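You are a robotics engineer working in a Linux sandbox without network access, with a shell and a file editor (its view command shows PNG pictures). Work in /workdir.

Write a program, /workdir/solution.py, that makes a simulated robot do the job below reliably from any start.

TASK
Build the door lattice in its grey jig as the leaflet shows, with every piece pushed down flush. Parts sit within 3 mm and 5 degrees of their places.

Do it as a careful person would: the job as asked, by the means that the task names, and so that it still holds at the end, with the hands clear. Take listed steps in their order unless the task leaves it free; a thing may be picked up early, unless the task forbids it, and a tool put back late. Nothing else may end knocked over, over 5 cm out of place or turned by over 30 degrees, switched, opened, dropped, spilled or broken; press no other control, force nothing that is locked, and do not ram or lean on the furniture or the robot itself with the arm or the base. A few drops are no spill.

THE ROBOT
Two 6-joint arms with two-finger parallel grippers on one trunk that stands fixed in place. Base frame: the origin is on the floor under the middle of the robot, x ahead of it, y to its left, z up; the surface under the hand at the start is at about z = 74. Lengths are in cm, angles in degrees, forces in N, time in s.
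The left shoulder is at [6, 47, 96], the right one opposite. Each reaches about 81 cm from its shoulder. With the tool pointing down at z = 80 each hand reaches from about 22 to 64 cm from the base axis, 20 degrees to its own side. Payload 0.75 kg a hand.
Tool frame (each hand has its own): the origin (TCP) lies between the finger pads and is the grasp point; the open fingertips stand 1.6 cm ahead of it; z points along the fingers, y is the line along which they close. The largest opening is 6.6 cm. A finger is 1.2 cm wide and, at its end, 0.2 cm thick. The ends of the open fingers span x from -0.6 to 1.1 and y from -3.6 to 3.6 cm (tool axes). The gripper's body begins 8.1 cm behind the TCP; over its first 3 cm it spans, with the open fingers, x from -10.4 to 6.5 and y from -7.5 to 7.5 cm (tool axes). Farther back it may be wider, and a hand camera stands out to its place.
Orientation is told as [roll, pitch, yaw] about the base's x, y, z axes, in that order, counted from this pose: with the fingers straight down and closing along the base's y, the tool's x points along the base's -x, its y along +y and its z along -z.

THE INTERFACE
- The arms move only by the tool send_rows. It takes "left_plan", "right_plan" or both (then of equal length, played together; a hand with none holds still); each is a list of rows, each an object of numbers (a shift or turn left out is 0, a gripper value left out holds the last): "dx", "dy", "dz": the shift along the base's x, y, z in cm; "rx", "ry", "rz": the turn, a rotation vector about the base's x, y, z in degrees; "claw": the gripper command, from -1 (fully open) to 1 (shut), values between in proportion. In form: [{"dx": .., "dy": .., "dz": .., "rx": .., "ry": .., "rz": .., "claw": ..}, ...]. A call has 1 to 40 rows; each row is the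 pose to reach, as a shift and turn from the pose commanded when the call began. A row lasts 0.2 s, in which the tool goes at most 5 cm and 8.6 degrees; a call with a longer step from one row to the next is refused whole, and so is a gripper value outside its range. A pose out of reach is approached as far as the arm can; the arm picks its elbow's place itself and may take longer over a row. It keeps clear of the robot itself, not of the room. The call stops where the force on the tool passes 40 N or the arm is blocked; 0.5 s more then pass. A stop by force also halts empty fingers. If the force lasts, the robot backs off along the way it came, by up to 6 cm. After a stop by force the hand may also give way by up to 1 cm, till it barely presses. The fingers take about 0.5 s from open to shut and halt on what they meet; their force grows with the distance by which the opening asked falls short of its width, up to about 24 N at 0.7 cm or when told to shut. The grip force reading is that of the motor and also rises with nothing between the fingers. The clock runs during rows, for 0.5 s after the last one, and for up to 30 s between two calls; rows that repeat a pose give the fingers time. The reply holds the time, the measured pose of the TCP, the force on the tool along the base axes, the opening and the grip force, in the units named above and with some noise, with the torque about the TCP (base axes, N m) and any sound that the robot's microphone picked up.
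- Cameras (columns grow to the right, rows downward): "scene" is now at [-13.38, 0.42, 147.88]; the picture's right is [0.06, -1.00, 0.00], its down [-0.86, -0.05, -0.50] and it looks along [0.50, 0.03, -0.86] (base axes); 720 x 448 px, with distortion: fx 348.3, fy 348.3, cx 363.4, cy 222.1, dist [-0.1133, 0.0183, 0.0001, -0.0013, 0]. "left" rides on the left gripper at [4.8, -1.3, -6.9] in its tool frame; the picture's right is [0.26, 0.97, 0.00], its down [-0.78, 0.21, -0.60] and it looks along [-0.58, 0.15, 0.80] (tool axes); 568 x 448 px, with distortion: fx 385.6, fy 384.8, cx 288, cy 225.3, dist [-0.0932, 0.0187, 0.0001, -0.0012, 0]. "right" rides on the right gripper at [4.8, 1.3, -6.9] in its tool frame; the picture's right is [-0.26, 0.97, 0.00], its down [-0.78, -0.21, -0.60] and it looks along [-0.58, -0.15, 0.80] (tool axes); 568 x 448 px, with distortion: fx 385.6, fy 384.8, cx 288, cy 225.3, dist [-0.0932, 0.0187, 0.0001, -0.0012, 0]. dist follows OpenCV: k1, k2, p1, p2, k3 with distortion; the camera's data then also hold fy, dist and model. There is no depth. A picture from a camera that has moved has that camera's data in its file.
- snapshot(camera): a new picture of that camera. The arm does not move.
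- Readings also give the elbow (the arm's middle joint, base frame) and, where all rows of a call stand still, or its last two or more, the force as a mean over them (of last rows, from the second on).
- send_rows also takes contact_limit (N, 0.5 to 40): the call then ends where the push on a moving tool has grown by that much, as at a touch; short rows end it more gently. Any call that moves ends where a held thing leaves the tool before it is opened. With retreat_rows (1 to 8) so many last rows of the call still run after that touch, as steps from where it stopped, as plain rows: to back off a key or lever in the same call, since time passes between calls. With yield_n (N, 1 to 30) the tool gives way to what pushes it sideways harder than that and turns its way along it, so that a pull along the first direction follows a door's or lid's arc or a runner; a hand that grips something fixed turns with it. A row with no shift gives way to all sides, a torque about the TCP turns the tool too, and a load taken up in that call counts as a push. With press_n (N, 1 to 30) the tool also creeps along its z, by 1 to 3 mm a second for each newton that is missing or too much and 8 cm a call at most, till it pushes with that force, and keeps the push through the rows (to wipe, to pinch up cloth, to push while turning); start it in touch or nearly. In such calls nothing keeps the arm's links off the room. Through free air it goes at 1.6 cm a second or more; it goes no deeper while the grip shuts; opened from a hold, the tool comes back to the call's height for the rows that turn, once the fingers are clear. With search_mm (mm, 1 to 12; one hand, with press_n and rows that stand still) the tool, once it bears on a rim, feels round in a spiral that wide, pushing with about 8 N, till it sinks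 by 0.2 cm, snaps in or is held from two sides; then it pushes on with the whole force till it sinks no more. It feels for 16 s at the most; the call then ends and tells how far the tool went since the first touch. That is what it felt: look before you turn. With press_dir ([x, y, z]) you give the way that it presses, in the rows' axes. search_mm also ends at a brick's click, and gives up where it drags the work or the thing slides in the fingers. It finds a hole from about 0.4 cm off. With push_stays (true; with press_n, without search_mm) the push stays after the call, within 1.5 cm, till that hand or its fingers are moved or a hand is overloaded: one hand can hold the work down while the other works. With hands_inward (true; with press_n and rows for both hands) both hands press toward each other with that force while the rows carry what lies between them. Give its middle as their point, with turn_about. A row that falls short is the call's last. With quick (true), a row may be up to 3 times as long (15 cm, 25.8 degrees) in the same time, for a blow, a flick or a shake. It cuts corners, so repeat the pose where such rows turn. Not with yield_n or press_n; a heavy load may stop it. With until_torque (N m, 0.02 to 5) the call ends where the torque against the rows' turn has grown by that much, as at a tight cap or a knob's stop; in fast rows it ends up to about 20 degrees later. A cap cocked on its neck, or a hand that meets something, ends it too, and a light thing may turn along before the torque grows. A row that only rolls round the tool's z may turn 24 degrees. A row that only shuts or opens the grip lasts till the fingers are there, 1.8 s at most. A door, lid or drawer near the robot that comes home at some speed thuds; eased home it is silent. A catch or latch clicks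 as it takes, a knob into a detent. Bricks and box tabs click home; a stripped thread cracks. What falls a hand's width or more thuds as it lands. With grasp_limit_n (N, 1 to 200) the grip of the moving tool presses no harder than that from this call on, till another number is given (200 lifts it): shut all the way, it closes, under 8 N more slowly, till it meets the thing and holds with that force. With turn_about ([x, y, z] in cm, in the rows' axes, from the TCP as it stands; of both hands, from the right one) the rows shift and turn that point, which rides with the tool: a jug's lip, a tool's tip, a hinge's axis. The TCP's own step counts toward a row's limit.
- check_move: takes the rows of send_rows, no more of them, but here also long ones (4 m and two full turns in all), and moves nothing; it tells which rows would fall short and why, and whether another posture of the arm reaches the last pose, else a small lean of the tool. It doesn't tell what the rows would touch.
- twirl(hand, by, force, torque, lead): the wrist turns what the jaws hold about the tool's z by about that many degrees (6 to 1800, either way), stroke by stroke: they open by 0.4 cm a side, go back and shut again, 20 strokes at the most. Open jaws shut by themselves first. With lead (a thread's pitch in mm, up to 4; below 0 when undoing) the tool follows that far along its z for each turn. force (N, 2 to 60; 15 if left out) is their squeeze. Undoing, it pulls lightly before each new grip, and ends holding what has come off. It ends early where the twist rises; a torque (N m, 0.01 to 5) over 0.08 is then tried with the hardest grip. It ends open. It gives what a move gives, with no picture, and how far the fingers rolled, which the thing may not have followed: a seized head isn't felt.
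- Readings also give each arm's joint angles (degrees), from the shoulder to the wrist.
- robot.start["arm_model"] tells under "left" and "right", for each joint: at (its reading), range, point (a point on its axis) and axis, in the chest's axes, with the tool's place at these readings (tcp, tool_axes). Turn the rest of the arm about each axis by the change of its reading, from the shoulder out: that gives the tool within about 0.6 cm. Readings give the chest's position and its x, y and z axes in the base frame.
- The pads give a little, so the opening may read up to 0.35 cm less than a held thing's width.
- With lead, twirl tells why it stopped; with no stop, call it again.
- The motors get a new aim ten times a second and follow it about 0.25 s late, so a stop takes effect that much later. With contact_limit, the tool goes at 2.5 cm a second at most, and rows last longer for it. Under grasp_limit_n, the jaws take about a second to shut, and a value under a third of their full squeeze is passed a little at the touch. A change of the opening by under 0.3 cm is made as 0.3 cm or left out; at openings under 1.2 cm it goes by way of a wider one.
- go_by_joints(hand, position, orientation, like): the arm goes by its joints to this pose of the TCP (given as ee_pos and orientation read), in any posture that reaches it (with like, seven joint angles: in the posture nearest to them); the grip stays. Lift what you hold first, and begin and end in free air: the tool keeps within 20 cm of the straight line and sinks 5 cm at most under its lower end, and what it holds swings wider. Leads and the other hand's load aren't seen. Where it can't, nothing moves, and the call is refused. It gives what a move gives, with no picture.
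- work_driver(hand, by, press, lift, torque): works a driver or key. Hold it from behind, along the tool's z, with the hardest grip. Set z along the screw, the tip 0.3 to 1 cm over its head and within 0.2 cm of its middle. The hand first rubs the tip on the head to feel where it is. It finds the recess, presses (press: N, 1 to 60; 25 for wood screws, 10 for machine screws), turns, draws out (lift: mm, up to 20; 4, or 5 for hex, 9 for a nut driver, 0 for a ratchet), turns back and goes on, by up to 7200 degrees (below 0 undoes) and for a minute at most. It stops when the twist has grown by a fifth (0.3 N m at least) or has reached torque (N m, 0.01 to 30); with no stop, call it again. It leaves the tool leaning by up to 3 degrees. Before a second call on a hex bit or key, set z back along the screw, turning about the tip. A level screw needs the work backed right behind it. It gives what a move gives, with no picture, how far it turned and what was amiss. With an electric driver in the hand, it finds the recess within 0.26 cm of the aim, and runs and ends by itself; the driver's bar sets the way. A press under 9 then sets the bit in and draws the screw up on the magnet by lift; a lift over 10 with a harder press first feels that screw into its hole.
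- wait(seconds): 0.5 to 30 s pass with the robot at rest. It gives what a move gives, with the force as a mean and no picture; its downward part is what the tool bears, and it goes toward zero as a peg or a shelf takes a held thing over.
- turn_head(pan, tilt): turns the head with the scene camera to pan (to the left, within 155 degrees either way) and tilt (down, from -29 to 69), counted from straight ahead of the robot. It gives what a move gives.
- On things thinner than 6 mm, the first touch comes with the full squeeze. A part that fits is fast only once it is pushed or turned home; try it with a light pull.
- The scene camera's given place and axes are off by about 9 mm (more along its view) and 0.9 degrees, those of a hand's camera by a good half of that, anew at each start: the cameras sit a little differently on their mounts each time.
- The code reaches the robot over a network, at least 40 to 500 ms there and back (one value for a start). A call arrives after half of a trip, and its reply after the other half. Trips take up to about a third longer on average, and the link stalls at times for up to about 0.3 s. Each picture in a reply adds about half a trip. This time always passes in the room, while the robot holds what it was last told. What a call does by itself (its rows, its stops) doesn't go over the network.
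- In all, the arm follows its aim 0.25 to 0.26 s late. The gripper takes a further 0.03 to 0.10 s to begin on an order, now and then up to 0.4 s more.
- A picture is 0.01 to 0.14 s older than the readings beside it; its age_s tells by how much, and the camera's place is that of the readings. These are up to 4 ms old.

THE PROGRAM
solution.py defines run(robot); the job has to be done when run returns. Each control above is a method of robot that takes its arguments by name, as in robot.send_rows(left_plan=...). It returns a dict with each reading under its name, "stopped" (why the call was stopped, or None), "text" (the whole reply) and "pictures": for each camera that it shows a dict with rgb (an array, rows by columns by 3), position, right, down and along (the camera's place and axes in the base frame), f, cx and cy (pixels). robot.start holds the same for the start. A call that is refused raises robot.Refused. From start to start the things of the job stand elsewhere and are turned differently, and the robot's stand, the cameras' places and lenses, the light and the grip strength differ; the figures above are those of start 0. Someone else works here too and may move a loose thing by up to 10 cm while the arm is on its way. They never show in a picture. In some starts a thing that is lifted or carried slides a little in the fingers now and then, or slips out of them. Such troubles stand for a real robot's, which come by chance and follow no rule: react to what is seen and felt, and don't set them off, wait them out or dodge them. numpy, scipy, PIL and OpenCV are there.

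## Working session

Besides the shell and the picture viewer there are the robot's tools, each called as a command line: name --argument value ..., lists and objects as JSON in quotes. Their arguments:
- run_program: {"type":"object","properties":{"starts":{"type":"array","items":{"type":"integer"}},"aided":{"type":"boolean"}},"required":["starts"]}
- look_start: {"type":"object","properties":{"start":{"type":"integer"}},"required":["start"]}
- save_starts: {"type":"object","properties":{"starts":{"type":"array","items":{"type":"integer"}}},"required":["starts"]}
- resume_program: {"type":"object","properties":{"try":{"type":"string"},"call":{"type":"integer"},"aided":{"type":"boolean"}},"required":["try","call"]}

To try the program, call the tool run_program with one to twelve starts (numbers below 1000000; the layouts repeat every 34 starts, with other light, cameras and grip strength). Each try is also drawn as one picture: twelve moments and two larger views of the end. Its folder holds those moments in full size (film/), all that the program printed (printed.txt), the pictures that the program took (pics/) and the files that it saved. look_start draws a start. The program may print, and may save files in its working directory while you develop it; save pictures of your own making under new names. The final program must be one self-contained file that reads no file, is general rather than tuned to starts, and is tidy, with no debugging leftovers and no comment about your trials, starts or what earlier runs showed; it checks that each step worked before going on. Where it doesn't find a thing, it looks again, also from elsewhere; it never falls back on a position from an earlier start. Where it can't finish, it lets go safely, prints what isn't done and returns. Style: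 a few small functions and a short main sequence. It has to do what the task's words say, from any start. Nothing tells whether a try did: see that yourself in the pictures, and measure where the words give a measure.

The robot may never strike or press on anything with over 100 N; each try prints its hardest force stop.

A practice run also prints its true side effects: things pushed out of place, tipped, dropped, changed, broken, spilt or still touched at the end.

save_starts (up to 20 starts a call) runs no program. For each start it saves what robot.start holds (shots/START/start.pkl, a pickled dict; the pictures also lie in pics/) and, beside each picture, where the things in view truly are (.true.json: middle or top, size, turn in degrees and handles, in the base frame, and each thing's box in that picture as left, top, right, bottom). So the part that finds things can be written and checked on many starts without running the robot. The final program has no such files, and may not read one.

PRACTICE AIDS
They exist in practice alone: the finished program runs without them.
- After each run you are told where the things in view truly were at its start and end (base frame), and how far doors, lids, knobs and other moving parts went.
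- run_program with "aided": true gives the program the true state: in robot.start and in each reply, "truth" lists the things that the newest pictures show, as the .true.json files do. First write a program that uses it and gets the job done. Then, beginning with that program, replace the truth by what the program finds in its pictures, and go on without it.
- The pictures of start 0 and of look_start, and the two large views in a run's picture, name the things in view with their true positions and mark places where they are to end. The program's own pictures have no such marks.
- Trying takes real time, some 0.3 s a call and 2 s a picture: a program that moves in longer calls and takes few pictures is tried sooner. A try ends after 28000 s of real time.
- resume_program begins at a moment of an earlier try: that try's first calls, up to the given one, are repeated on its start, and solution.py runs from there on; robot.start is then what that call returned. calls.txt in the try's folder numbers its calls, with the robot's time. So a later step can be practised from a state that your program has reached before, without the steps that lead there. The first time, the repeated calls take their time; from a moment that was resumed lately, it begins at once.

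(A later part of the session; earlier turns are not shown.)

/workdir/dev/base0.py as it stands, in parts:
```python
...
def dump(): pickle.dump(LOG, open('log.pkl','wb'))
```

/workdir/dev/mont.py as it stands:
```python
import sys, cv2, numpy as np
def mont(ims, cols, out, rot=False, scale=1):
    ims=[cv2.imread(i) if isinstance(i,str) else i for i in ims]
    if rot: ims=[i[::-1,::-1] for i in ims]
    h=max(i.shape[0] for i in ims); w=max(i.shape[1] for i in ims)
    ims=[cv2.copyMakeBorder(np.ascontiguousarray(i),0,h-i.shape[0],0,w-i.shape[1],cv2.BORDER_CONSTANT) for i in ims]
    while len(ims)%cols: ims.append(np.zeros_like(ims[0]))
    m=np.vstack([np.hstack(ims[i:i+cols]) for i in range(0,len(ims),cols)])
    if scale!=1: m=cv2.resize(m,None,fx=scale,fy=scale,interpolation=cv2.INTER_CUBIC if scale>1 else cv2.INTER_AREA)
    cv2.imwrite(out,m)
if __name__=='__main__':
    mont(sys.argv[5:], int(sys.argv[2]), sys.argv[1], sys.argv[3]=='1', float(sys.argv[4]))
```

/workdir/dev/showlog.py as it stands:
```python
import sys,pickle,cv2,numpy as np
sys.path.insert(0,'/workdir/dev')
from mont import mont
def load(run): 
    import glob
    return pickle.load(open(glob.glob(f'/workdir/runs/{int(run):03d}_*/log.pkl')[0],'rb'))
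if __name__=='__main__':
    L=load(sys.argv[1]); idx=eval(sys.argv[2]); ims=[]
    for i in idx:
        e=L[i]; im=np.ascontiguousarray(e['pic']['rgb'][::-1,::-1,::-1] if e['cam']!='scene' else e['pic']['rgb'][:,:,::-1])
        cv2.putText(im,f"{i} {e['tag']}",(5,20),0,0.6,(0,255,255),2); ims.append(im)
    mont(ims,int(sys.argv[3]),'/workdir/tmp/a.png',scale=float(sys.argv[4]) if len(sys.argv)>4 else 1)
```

View /workdir/tmp/a.png

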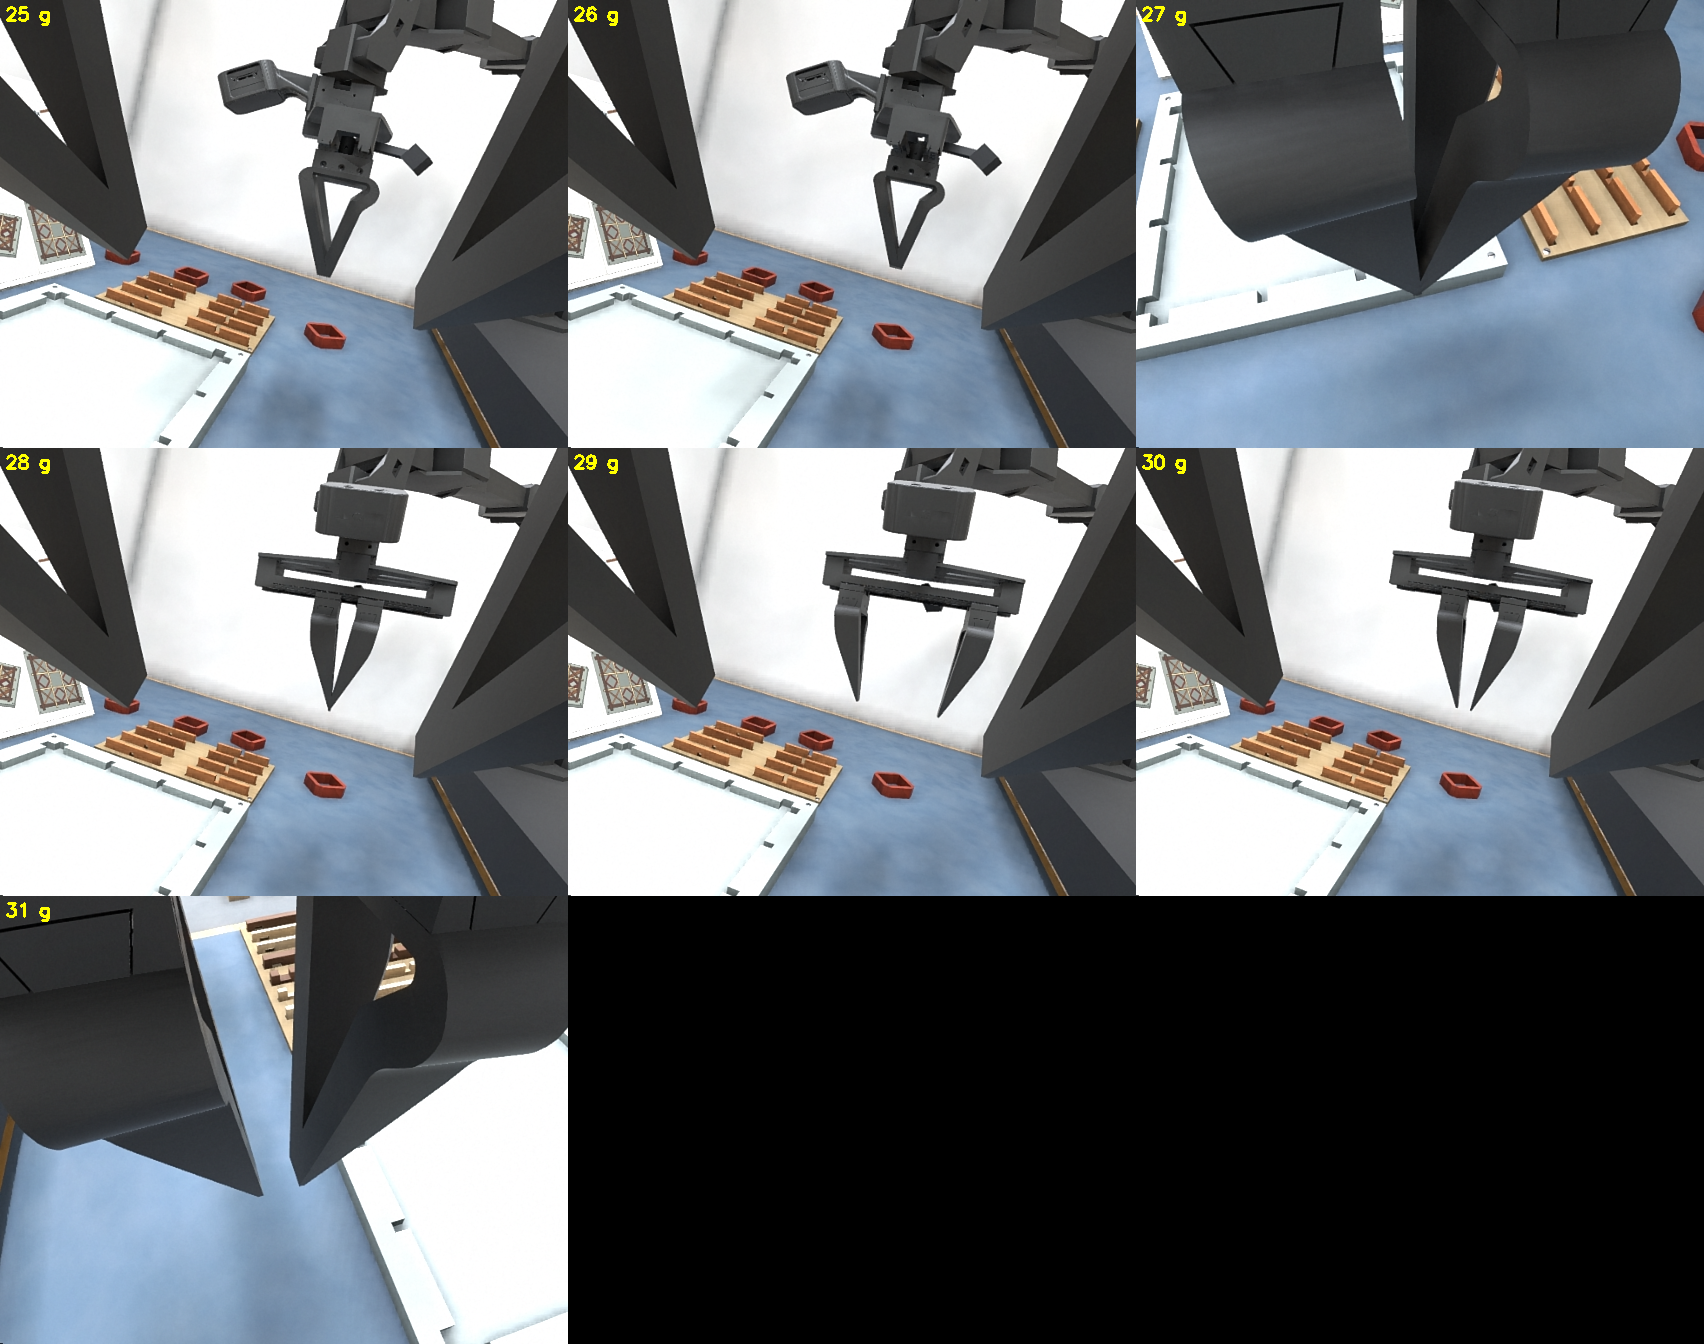

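```bash
cd /workdir; cat > dev/cam.py <<'EOF'
import numpy as np, cv2
class Cam:
    def __init__(s,pic):
        s.K=np.array([[pic['f'],0,pic['cx']],[0,pic.get('fy',pic['f']),pic['cy']],[0,0,1.]]); s.d=np.array(pic['dist'],float)
        R=np.c_[pic['right'],pic['down'],pic['along']]; u,_,v=np.linalg.svd(R); s.R=u@v; s.t=np.array(pic['position'],float); s.rgb=pic['rgb']
    def proj(s,P,R=None,t=None):
        R=s.R if R is None else R; t=s.t if t is None else t
        c=(np.asarray(P,float)-t)@R; z=np.maximum(c[...,2],1e-3); x=c[...,0]/z; y=c[...,1]/z
        r2=np.minimum(x*x+y*y,2.5); k1,k2,p1,p2,k3=s.d; g=1+k1*r2+k2*r2*r2
        xd=x*g+2*p1*x*y+p2*(r2+2*x*x); yd=y*g+p1*(r2+2*y*y)+2*p2*x*y
        return np.stack([s.K[0,0]*xd+s.K[0,2],s.K[1,1]*yd+s.K[1,2]],-1)
    def ray(s,px):
        n=cv2.undistortPoints(np.array(px,float).reshape(-1,1,2),s.K,s.d).reshape(-1,2)
        return np.c_[n,np.ones(len(n))]@s.R.T
    def hit(s,px,z):
        d=s.ray(px); return s.t+d*((z-s.t[2])/d[:,2])[:,None]
    def top(s,x0,x1,y0,y1,z,res):
        xs=np.arange(x1,x0,-res); ys=np.arange(y1,y0,-res)
        X,Y=np.meshgrid(xs,ys,indexing='ij'); uv=s.proj(np.stack([X,Y,X*0+z],-1)).astype(np.float32)
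        return cv2.remap(s.rgb,uv[...,0],uv[...,1],cv2.INTER_CUBIC)
EOF
python3 -c "
import sys; sys.path.insert(0,'dev')
from showlog import *; from cam import *
L=load(5); ims=[]
for i in (10,20,9,21):
    im=np.ascontiguousarray(Cam(L[i]['pic']).top(40,76,-22,14,76,0.05)[:,:,::-1])
    for k in range(0,720,100): cv2.line(im,(k,0),(k,12),(0,0,255)); cv2.line(im,(0,k),(12,k),(0,0,255))
    ims.append(im)
mont(ims,2,'tmp/a.png')
"
```

```text
(no output)
```

View /workdir/tmp/a.png

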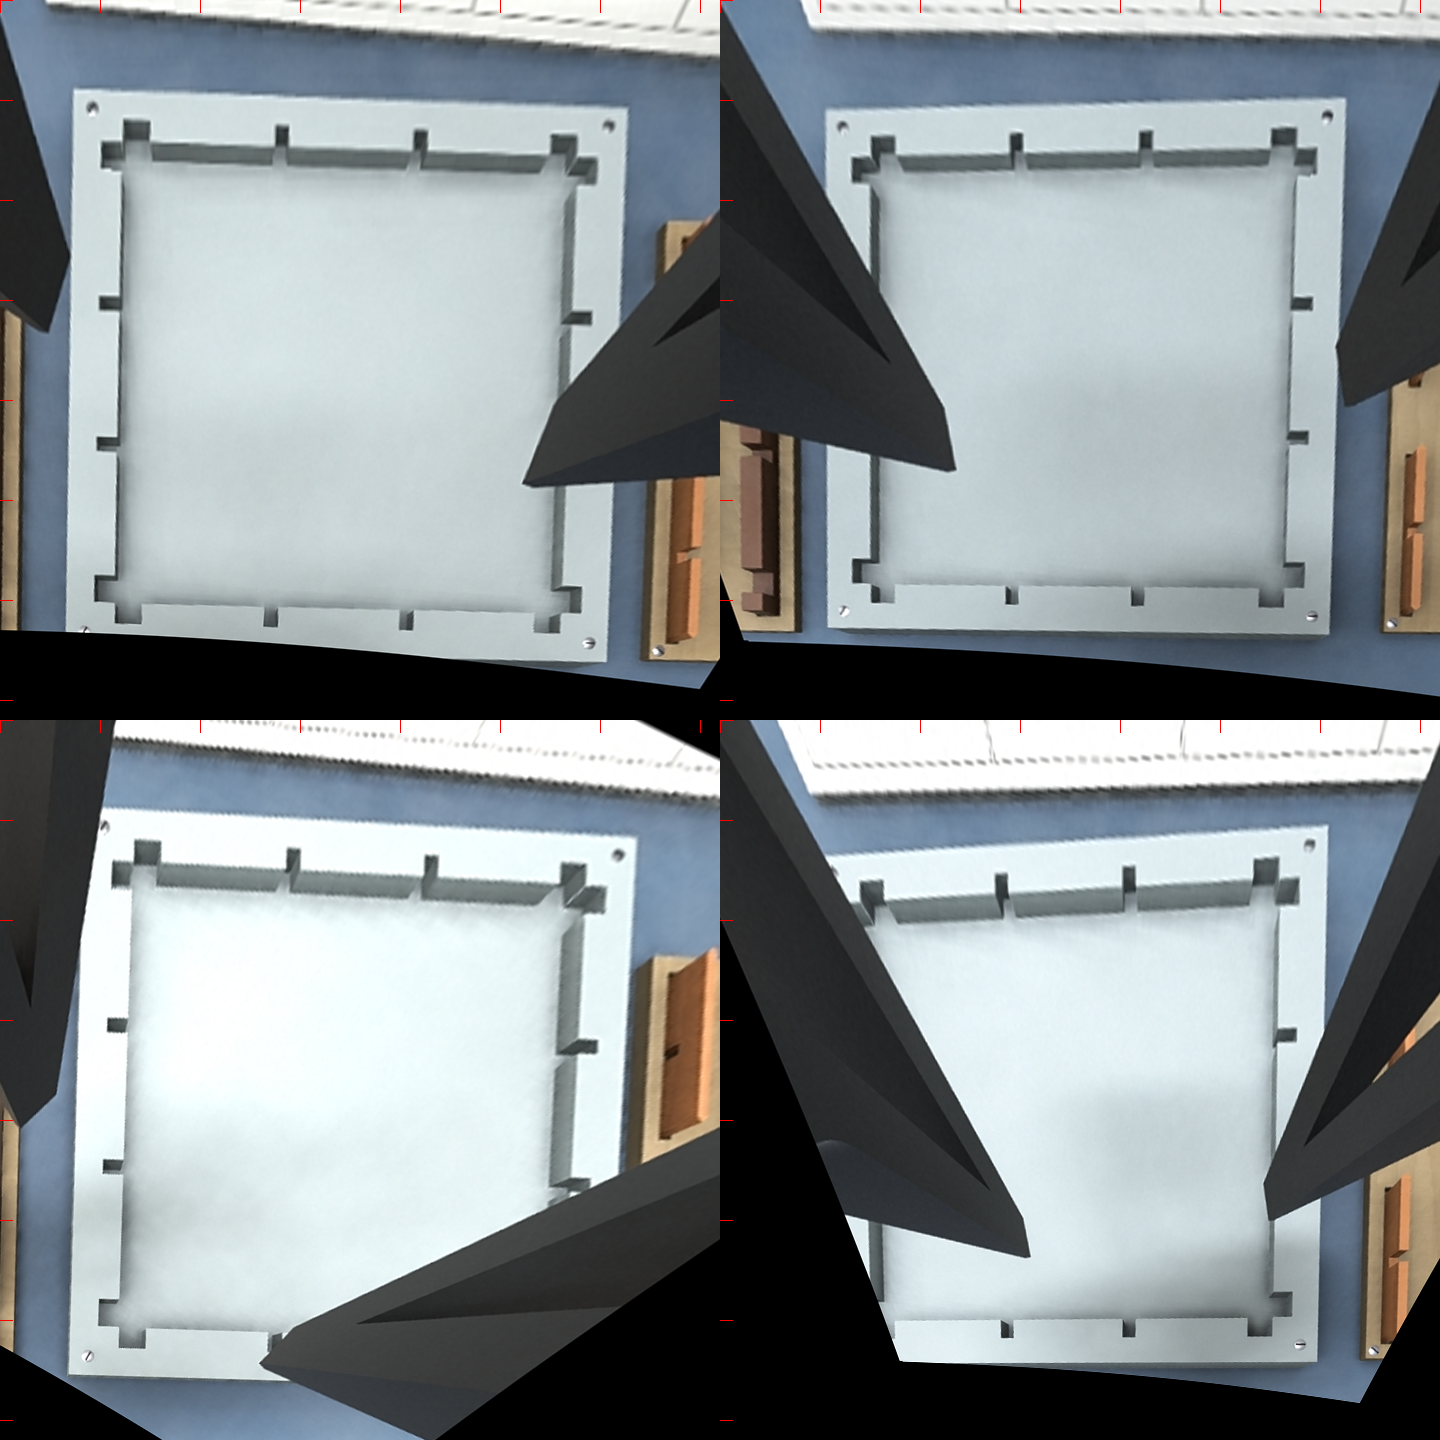

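```bash
cd /workdir; cat > dev/edge.py <<'EOF'
import numpy as np, cv2
from scipy.spatial.transform import Rotation as Rot
from scipy.optimize import least_squares
from cam import Cam
COL = dict(jig=(205,215,220), mat=(105,130,170), tray=(195,165,120), dark=(135,85,70), light=(250,240,215), strip=(215,135,90), ring=(165,60,50))
def rect(x0,x1,y0,y1): return np.array([[x0,y0],[x1,y0],[x1,y1],[x0,y1]],float)
def pose(x=0,y=0,z=0,yaw=0):
    T=np.eye(4); T[:3,:3]=Rot.from_euler('z',yaw,degrees=True).as_matrix(); T[:3,3]=x,y,z; return T
def prism(poly,z0,z1,col,T=None):
    poly=np.asarray(poly,float); n=len(poly); e=np.roll(poly,-1,0)-poly
    nr=np.c_[e[:,1],-e[:,0],np.zeros(n)]/np.linalg.norm(e,axis=1)[:,None]
    N=np.r_[nr,[[0,0,1],[0,0,-1]]]; d=np.r_[(nr[:,:2]*poly).sum(1),z1,-z0]
    lo=np.c_[poly,np.full(n,z0)]; hi=np.c_[poly,np.full(n,z1)]
    E=np.r_[np.stack([lo,np.roll(lo,-1,0)],1),np.stack([hi,np.roll(hi,-1,0)],1),np.stack([lo,hi],1)]
    if T is not None:
        N=N@T[:3,:3].T; d=d+N@T[:3,3]; E=E@T[:3,:3].T+T[:3,3]
    return dict(N=N,d=d,E=E,col=np.array(COL[col],float))
def cast(prisms,o,D):
    best=np.full(len(D),1e4); col=np.zeros((len(D),3))
    for p in prisms:
        den=D@p['N'].T; num=p['d']-p['N']@o
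        den=np.where(np.abs(den)<1e-9,1e-9,den); t=num/den
        tin=np.where(den<0,t,-1e9); k=tin.argmax(1); a=tin.max(1); b=np.where(den>0,t,1e9).min(1)
        h=(a<b)&(a>0)&(a<best)
        best[h]=a[h]; col[h]=p['col']*(0.6+0.4*np.clip(p['N'][k[h],2],-0.5,1))[:,None]
    return best,col
def samples(prisms,cam,R,t,gap=4,mask=None):
    E=np.concatenate([p['E'] for p in prisms]); L=np.linalg.norm(E[:,1]-E[:,0],axis=1)
    dist=np.maximum(np.linalg.norm(E.mean(1)-t,axis=1),8)
    n=np.clip(np.round(L/dist*cam.K[0,0]/gap),1,120).astype(int); n[L>80]=0
    ei=np.repeat(np.arange(len(E)),n); fr=np.concatenate([(np.arange(k)+.5)/k for k in n if k])
    P=E[ei,0]+(E[ei,1]-E[ei,0])*fr[:,None]; Tn=(E[ei,1]-E[ei,0])/L[ei,None]
    uv=cam.proj(P,R,t); H,W=cam.rgb.shape[:2]; c=(P-t)@R
    ok=(c[:,2]>1)&(np.hypot(c[:,0],c[:,1])<1.5*c[:,2])&(uv[:,0]>4)&(uv[:,0]<W-5)&(uv[:,1]>4)&(uv[:,1]<H-5)
    if mask is not None: ok[ok]=~mask[uv[ok,1].astype(int),uv[ok,0].astype(int)]
    ei,fr,P,Tn,uv=ei[ok],fr[ok],P[ok],Tn[ok],uv[ok]
    D=P-t; r=np.linalg.norm(D,axis=1); D/=r[:,None]; S=np.cross(D,Tn); sn=np.linalg.norm(S,axis=1); S/=np.maximum(sn,1e-6)[:,None]
    e=1/cam.K[0,0]
    d,c=cast(prisms,t,np.concatenate([D+k*e*S for k in (-2.,-.05,.05,2.)])); d=d.reshape(4,-1); c=c.reshape(4,-1,3)
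    dc=c[2]-c[1]
    ok=(np.abs(np.minimum(d[1],d[2])-r)<0.05)&(np.linalg.norm(dc,axis=1)>25)&(np.abs(c[0]-c[1]).sum(1)<1)&(np.abs(c[3]-c[2]).sum(1)<1)&(sn>.15)
    tg=cam.proj(P+.01*Tn,R,t)-uv; nr=np.c_[tg[:,1],-tg[:,0]]; nr/=np.maximum(np.linalg.norm(nr,axis=1),1e-9)[:,None]
    nr*=np.sign(((cam.proj(P+.01*S,R,t)-uv)*nr).sum(1))[:,None]
    return dict(ei=ei[ok],fr=fr[ok],P=P[ok],uv=uv[ok],n=nr[ok],dc=dc[ok])
def match(img,S,rng):
    k=np.arange(-rng-1,rng+1.01,.5); n=S['n']; tg=np.c_[-n[:,1],n[:,0]]; prof=0
    for j in (-1,0,1):
        q=(S['uv'][:,None]+j*tg[:,None]+k[None,:,None]*n[:,None]).astype(np.float32)
        prof=prof+cv2.remap(img,q[...,0],q[...,1],cv2.INTER_LINEAR,borderMode=cv2.BORDER_REPLICATE)/3
    g=((prof[:,2:]-prof[:,:-2])*(S['dc']/np.linalg.norm(S['dc'],axis=1)[:,None])[:,None]).sum(2); kk=k[1:-1]
    i=(g*np.exp(-.5*(kk/(rng+.5))**2))[:,1:-1].argmax(1)+1; a=np.arange(len(g))
    g0,g1,g2=g[a,i-1],g[a,i],g[a,i+1]; den=np.minimum(g0-2*g1+g2,-1e-6); sub=.5*(g0-g2)/den
    ok=(g1>7)&(np.abs(sub)<1)
    return kk[i]+.5*np.clip(sub,-1,1),np.where(ok,np.minimum(g1/25,1),0)
def fingermask(rgb):
    b=cv2.GaussianBlur(rgb,(0,0),1.2).astype(int); m=((b.max(2)<95)&(b[...,0]-b[...,2]<14)&(b[...,2]-b[...,0]<25)).astype(np.uint8)
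    m=cv2.morphologyEx(m,cv2.MORPH_OPEN,np.ones((7,7),np.uint8)); n,l,st,_=cv2.connectedComponentsWithStats(m)
    m=np.isin(l,[i for i in range(1,n) if st[i,4]>3000]).astype(np.uint8)
    return cv2.dilate(m,np.ones((15,15),np.uint8))>0
def fitcam(prisms,cam,R,t,ranges=(20,12,8,5,3,2,2),mask=None):
    img=cv2.GaussianBlur(cam.rgb.astype(np.float32),(0,0),.7)
    for rng in ranges:
        S=samples(prisms,cam,R,t,mask=mask)
        if len(S['P'])<10: return R,t,None
        off,w=match(img,S,rng); q=S['uv']+off[:,None]*S['n']
        f=lambda x:np.r_[w*((cam.proj(S['P'],R@Rot.from_rotvec(x[:3]).as_matrix(),t+x[3:])-q)*S['n']).sum(1),x[:3]*10,x[3:]*.3]
        x=least_squares(f,np.zeros(6),loss='cauchy',f_scale=max(rng/5,.4),x_scale=[.05]*3+[1]*3,max_nfev=15).x
        R=R@Rot.from_rotvec(x[:3]).as_matrix(); t=t+x[3:]
    S['q']=q; S['w']=w; S['res']=((cam.proj(S['P'],R,t)-q)*S['n']).sum(1)
    return R,t,S
def draw(cam,S,R,t,scale=2,flip=True):
    im=cv2.resize(cam.rgb[:,:,::-1],None,fx=scale,fy=scale,interpolation=cv2.INTER_CUBIC)
    for p,r,w in zip(cam.proj(S['P'],R,t),S.get('res',0*S['fr']),S.get('w',1+0*S['fr'])):
        c=(255,0,0) if w==0 else (0,200,0) if abs(r)<.7 else (0,0,255)
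        cv2.circle(im,tuple(np.round(((p+.5)*scale-.5)*8).astype(int)),8,c,-1,cv2.LINE_AA,3)
    return np.ascontiguousarray(im[::-1,::-1]) if flip else im
def jig(g):
    a,b,e=g['a'],g['b'],g['e']; out=[prism(rect(-a,a,-a,a),-g['H'],-g['D'],'jig')]
    cuts=[-g['p2']-g['w2']/2,-g['p2']+g['w2']/2,-g['p1']-g['w1']/2,-g['p1']+g['w1']/2]; cuts+=[-c for c in cuts[::-1]]
    for k in range(4):
        T=pose(yaw=90*k); out.append(prism(rect(e,a,-a,a),-g['H'],0,'jig',T))
        out.append(prism(rect(cuts[7],a,cuts[7],a),-g['H'],0,'jig',T))
        for i in (1,3,5): out.append(prism(rect(b,e+.1,cuts[i],cuts[i+1]),-g['D'],0,'jig',T))
    out.append(prism(rect(-200,200,-200,200),-g['H']-1,-g['H'],'mat'))
    return out
G=dict(a=13.05,b=10.83,e=11.83,H=1.8,D=.8,p1=3.3,p2=10.2,w1=.66,w2=1.26)
EOF
cat > dev/fit1.py <<'EOF'
import sys; sys.path.insert(0,'/workdir/dev')
from showlog import *; from edge import *
L=load(5)
# hand-picked points (in the 180-degree-turned picture) to start from
a=13.05;s=12.1
picks={10:[((728-568,1513-1344),(a,a)),((972-568,1523-1344),(a,-a)),((1073-568,1781-1344),(-a,-a)),((705-568,1768-1344),(-10.83,11.83))],
20:[((1258-1136,1073-896),(a,a)),((1491-1136,1045-896),(a,-a)),((1559-1136,1305-896),(-a,-a)),((1196-1136,1330-896),(-a,a))],
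9:[((378,1368-1344),(a,-a)),((268,1768-1344),(-a,a)),((135,1452-1344),(10.83,11.83)),((205,1596-1344),(-3.3,11.83))],
19:[((729-568,982-896),(a,a)),((960-568,1055-896),(a,-a)),((668-568,1251-896),(-11.83,-3.3)),((850-568,1210-896),(-3.3,-11.83))],
21:[((364,1416-1344),(a,-a)),((493,1745-1344),(-a,-a)),((123,1756-1344),(-11.83,3.3)),((171,1452-1344),(11.83,3.3))],
22:[((857-568,1387-1344),(a,a)),((1133-568,1535-1344),(a,-a)),((890-568,1692-1344),(-3.3,-11.83)),((697-568,1456-1344),(-3.3,11.83))],
}
J=jig(G); res={}; ims=[]
for i,pk in picks.items():
    cam=Cam(L[i]['pic']); px=np.array([[567-p[0][0],447-p[0][1]] for p in pk],float); P=np.array([list(p[1])+[0] for p in pk],float)
    R,t=cam.R,cam.t-[57,-4,76]
    x=least_squares(lambda x:(cam.proj(P,R@Rot.from_rotvec(x[:3]).as_matrix(),t+x[3:])-px).ravel(),np.zeros(6)).x
    R=R@Rot.from_rotvec(x[:3]).as_matrix(); t=t+x[3:]
    R,t,S=fitcam(J,cam,R,t,(8,5,3,3),fingermask(cam.rgb)); res[i]=(cam,R,t)
def ba(res,g,keys,build,rng):
    Ss={}
    for i,(cam,R,t) in res.items():
        R,t,S=fitcam(build(g),cam,R,t,(rng,),fingermask(cam.rgb)); res[i]=(cam,R,t); Ss[i]=S
    def f(x):
        gg=dict(g); gg.update(zip(keys,x)); E=np.concatenate([p['E'] for p in build(gg)]); out=[]
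        for k,(i,(cam,R,t)) in enumerate(res.items()):
            S=Ss[i]; y=x[len(keys)+6*k:][:6]; P=E[S['ei'],0]+(E[S['ei'],1]-E[S['ei'],0])*S['fr'][:,None]
            out.append(S['w']*((cam.proj(P,R@Rot.from_rotvec(y[:3]).as_matrix(),t+y[3:])-S['q'])*S['n']).sum(1))
        return np.concatenate(out)
    x=least_squares(f,np.r_[[g[k] for k in keys],np.zeros(6*len(res))],loss='cauchy',f_scale=max(.3,rng/6),max_nfev=12,x_scale='jac').x
    g.update(zip(keys,x))
    for k,(i,(cam,R,t)) in enumerate(list(res.items())):
        y=x[len(keys)+6*k:][:6]; res[i]=(cam,R@Rot.from_rotvec(y[:3]).as_matrix(),t+y[3:])
    print({k:round(float(v),3) for k,v in g.items()}, np.median(np.abs(f(x))))
    return Ss
g=dict(G)
for rng in (8,5,3,2,2): Ss=ba(res,g,[k for k in g if k!='p2'],jig,rng)
for i,(cam,R,t) in res.items():
    Rw=cam.R@R.T; print(i,L[i]['cam'],'jig in reading frame',np.round(cam.t-Rw@t,2),np.round(Rot.from_matrix(Rw).as_rotvec(degrees=True),2),'cam in jig',np.round(t,2), 'cam read',cam.t)
    ims.append(draw(cam,Ss[i],R,t))
mont(ims[:2]+ims[4:],2,'tmp/a.png',scale=.75)
pickle.dump({i:(R,t) for i,(c,R,t) in res.items()},open('tmp/poses5.pkl','wb'))
EOF
time python3 dev/fit1.py
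```

```text
{'a': 13.2, 'b': 10.879, 'e': 11.854, 'H': 2.146, 'D': 0.895, 'p1': 3.3, 'p2': 10.2, 'w1': 0.664, 'w2': 1.289} 0.5380626064688785
{'a': 13.198, 'b': 10.875, 'e': 11.853, 'H': 2.163, 'D': 0.89, 'p1': 3.299, 'p2': 10.2, 'w1': 0.675, 'w2': 1.288} 0.0544221559107096
{'a': 13.199, 'b': 10.876, 'e': 11.855, 'H': 2.166, 'D': 0.889, 'p1': 3.299, 'p2': 10.2, 'w1': 0.678, 'w2': 1.285} 0.049160986468751056
{'a': 13.2, 'b': 10.876, 'e': 11.855, 'H': 2.161, 'D': 0.888, 'p1': 3.299, 'p2': 10.2, 'w1': 0.679, 'w2': 1.284} 0.04638862644382712
{'a': 13.2, 'b': 10.876, 'e': 11.855, 'H': 2.165, 'D': 0.888, 'p1': 3.299, 'p2': 10.2, 'w1': 0.679, 'w2': 1.284} 0.04677413600038125
10 left jig in reading frame [56.27 -2.96 77.06] [ 0.65 -1.37 -1.18] cam in jig [-17.43   6.44  26.85] cam read [ 38.33   3.54 103.57]
20 right jig in reading frame [57.91 -3.75 75.25] [-2.21 -2.18 -1.18] cam in jig [-17.91  -5.72  29.09] cam read [ 38.8   -7.98 103.83]
9 left jig in reading frame [56.06 -2.96 76.87] [ 1.01 -1.14 -1.61] cam in jig [-14.39  13.94  19.17] cam read [41.68 11.05 96.  ]
19 right jig in reading frame [57.35 -3.44 74.39] [-2.9  -1.55 -0.61] cam in jig [-10.96 -18.33  23.91] cam read [ 45.55 -20.43  98.89]
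21 right jig in reading frame [57.34 -3.07 75.19] [-2.13 -2.05 -0.24] cam in jig [-16.22  -5.63  18.08] cam read [40.46 -7.96 92.87]
22 right jig in reading frame [56.78 -2.67 74.5 ] [-2.74 -1.46 -0.13] cam in jig [ -7.9  -16.72  15.17] cam read [ 48.44 -18.64  90.24]
real	0m7.281s
user	0m8.812s
sys	0m0.380s
```

View /workdir/tmp/a.png

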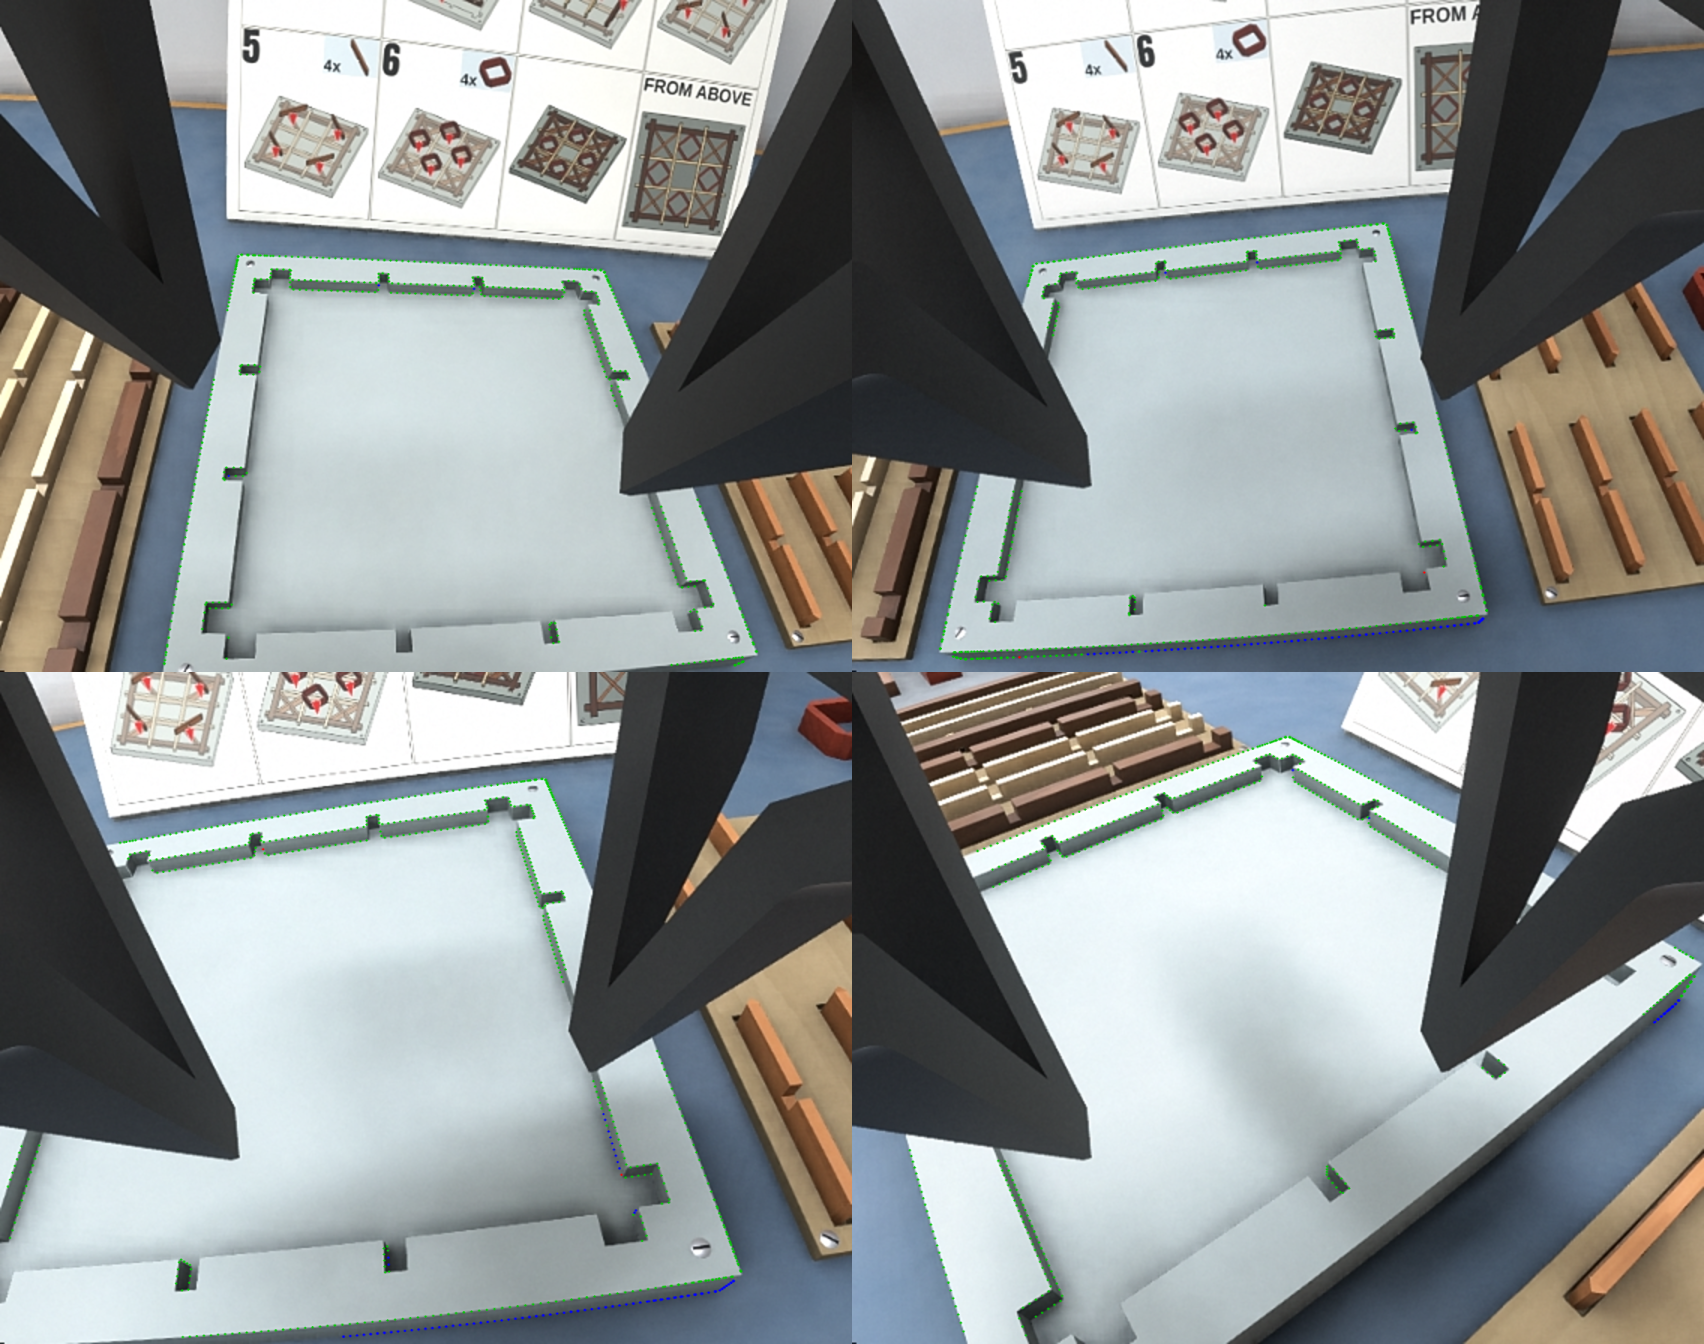

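```bash
cd /workdir; cat > dev/fit2.py <<'EOF'
import sys; sys.path.insert(0,'/workdir/dev')
from showlog import *; from edge import *
L=load(5); PS=pickle.load(open('tmp/poses5.pkl','rb'))
G.update(a=13.2,b=10.88,e=11.86,H=2.2,D=.9,w1=.68,w2=1.28)
def guess(i,ref):
    c,c0=Cam(L[i]['pic']),Cam(L[ref]['pic']); R,t=PS[ref]; Rw=R@c0.R.T
    return c,Rw@c.R,t+Rw@(c.t-c0.t)
if __name__=='__main__':
    ims=[]
    for i,ref,box in ((0,9,(-15,15,11,45)),(12,19,(-15,15,-42,-8))):
        c,R,t=guess(i,ref)
        R,t,S=fitcam(jig(G),c,R,t,mask=fingermask(c.rgb)) if i==12 else (R,t,None)
        c.R,c.t=R,t
        im=np.ascontiguousarray(c.top(*box,-1.0,0.04)[:,:,::-1])
        for k in range(0,900,125): cv2.line(im,(k,0),(k,12),(0,0,255)); cv2.line(im,(0,k),(12,k),(0,0,255))
        ims.append(im)
    c=Cam(L[20]['pic']); c.R,c.t=PS[20]; ims.append(np.ascontiguousarray(c.top(-15,15,-32,2,-1.6,0.04)[:,:,::-1]))
    c=Cam(L[10]['pic']); c.R,c.t=PS[10]; ims.append(np.ascontiguousarray(c.top(-15,15,-4,30,-1.0,0.04)[:,:,::-1]))
    mont(ims,2,'tmp/a.png')
EOF
python3 dev/fit2.py
```

```text
(no output)
```

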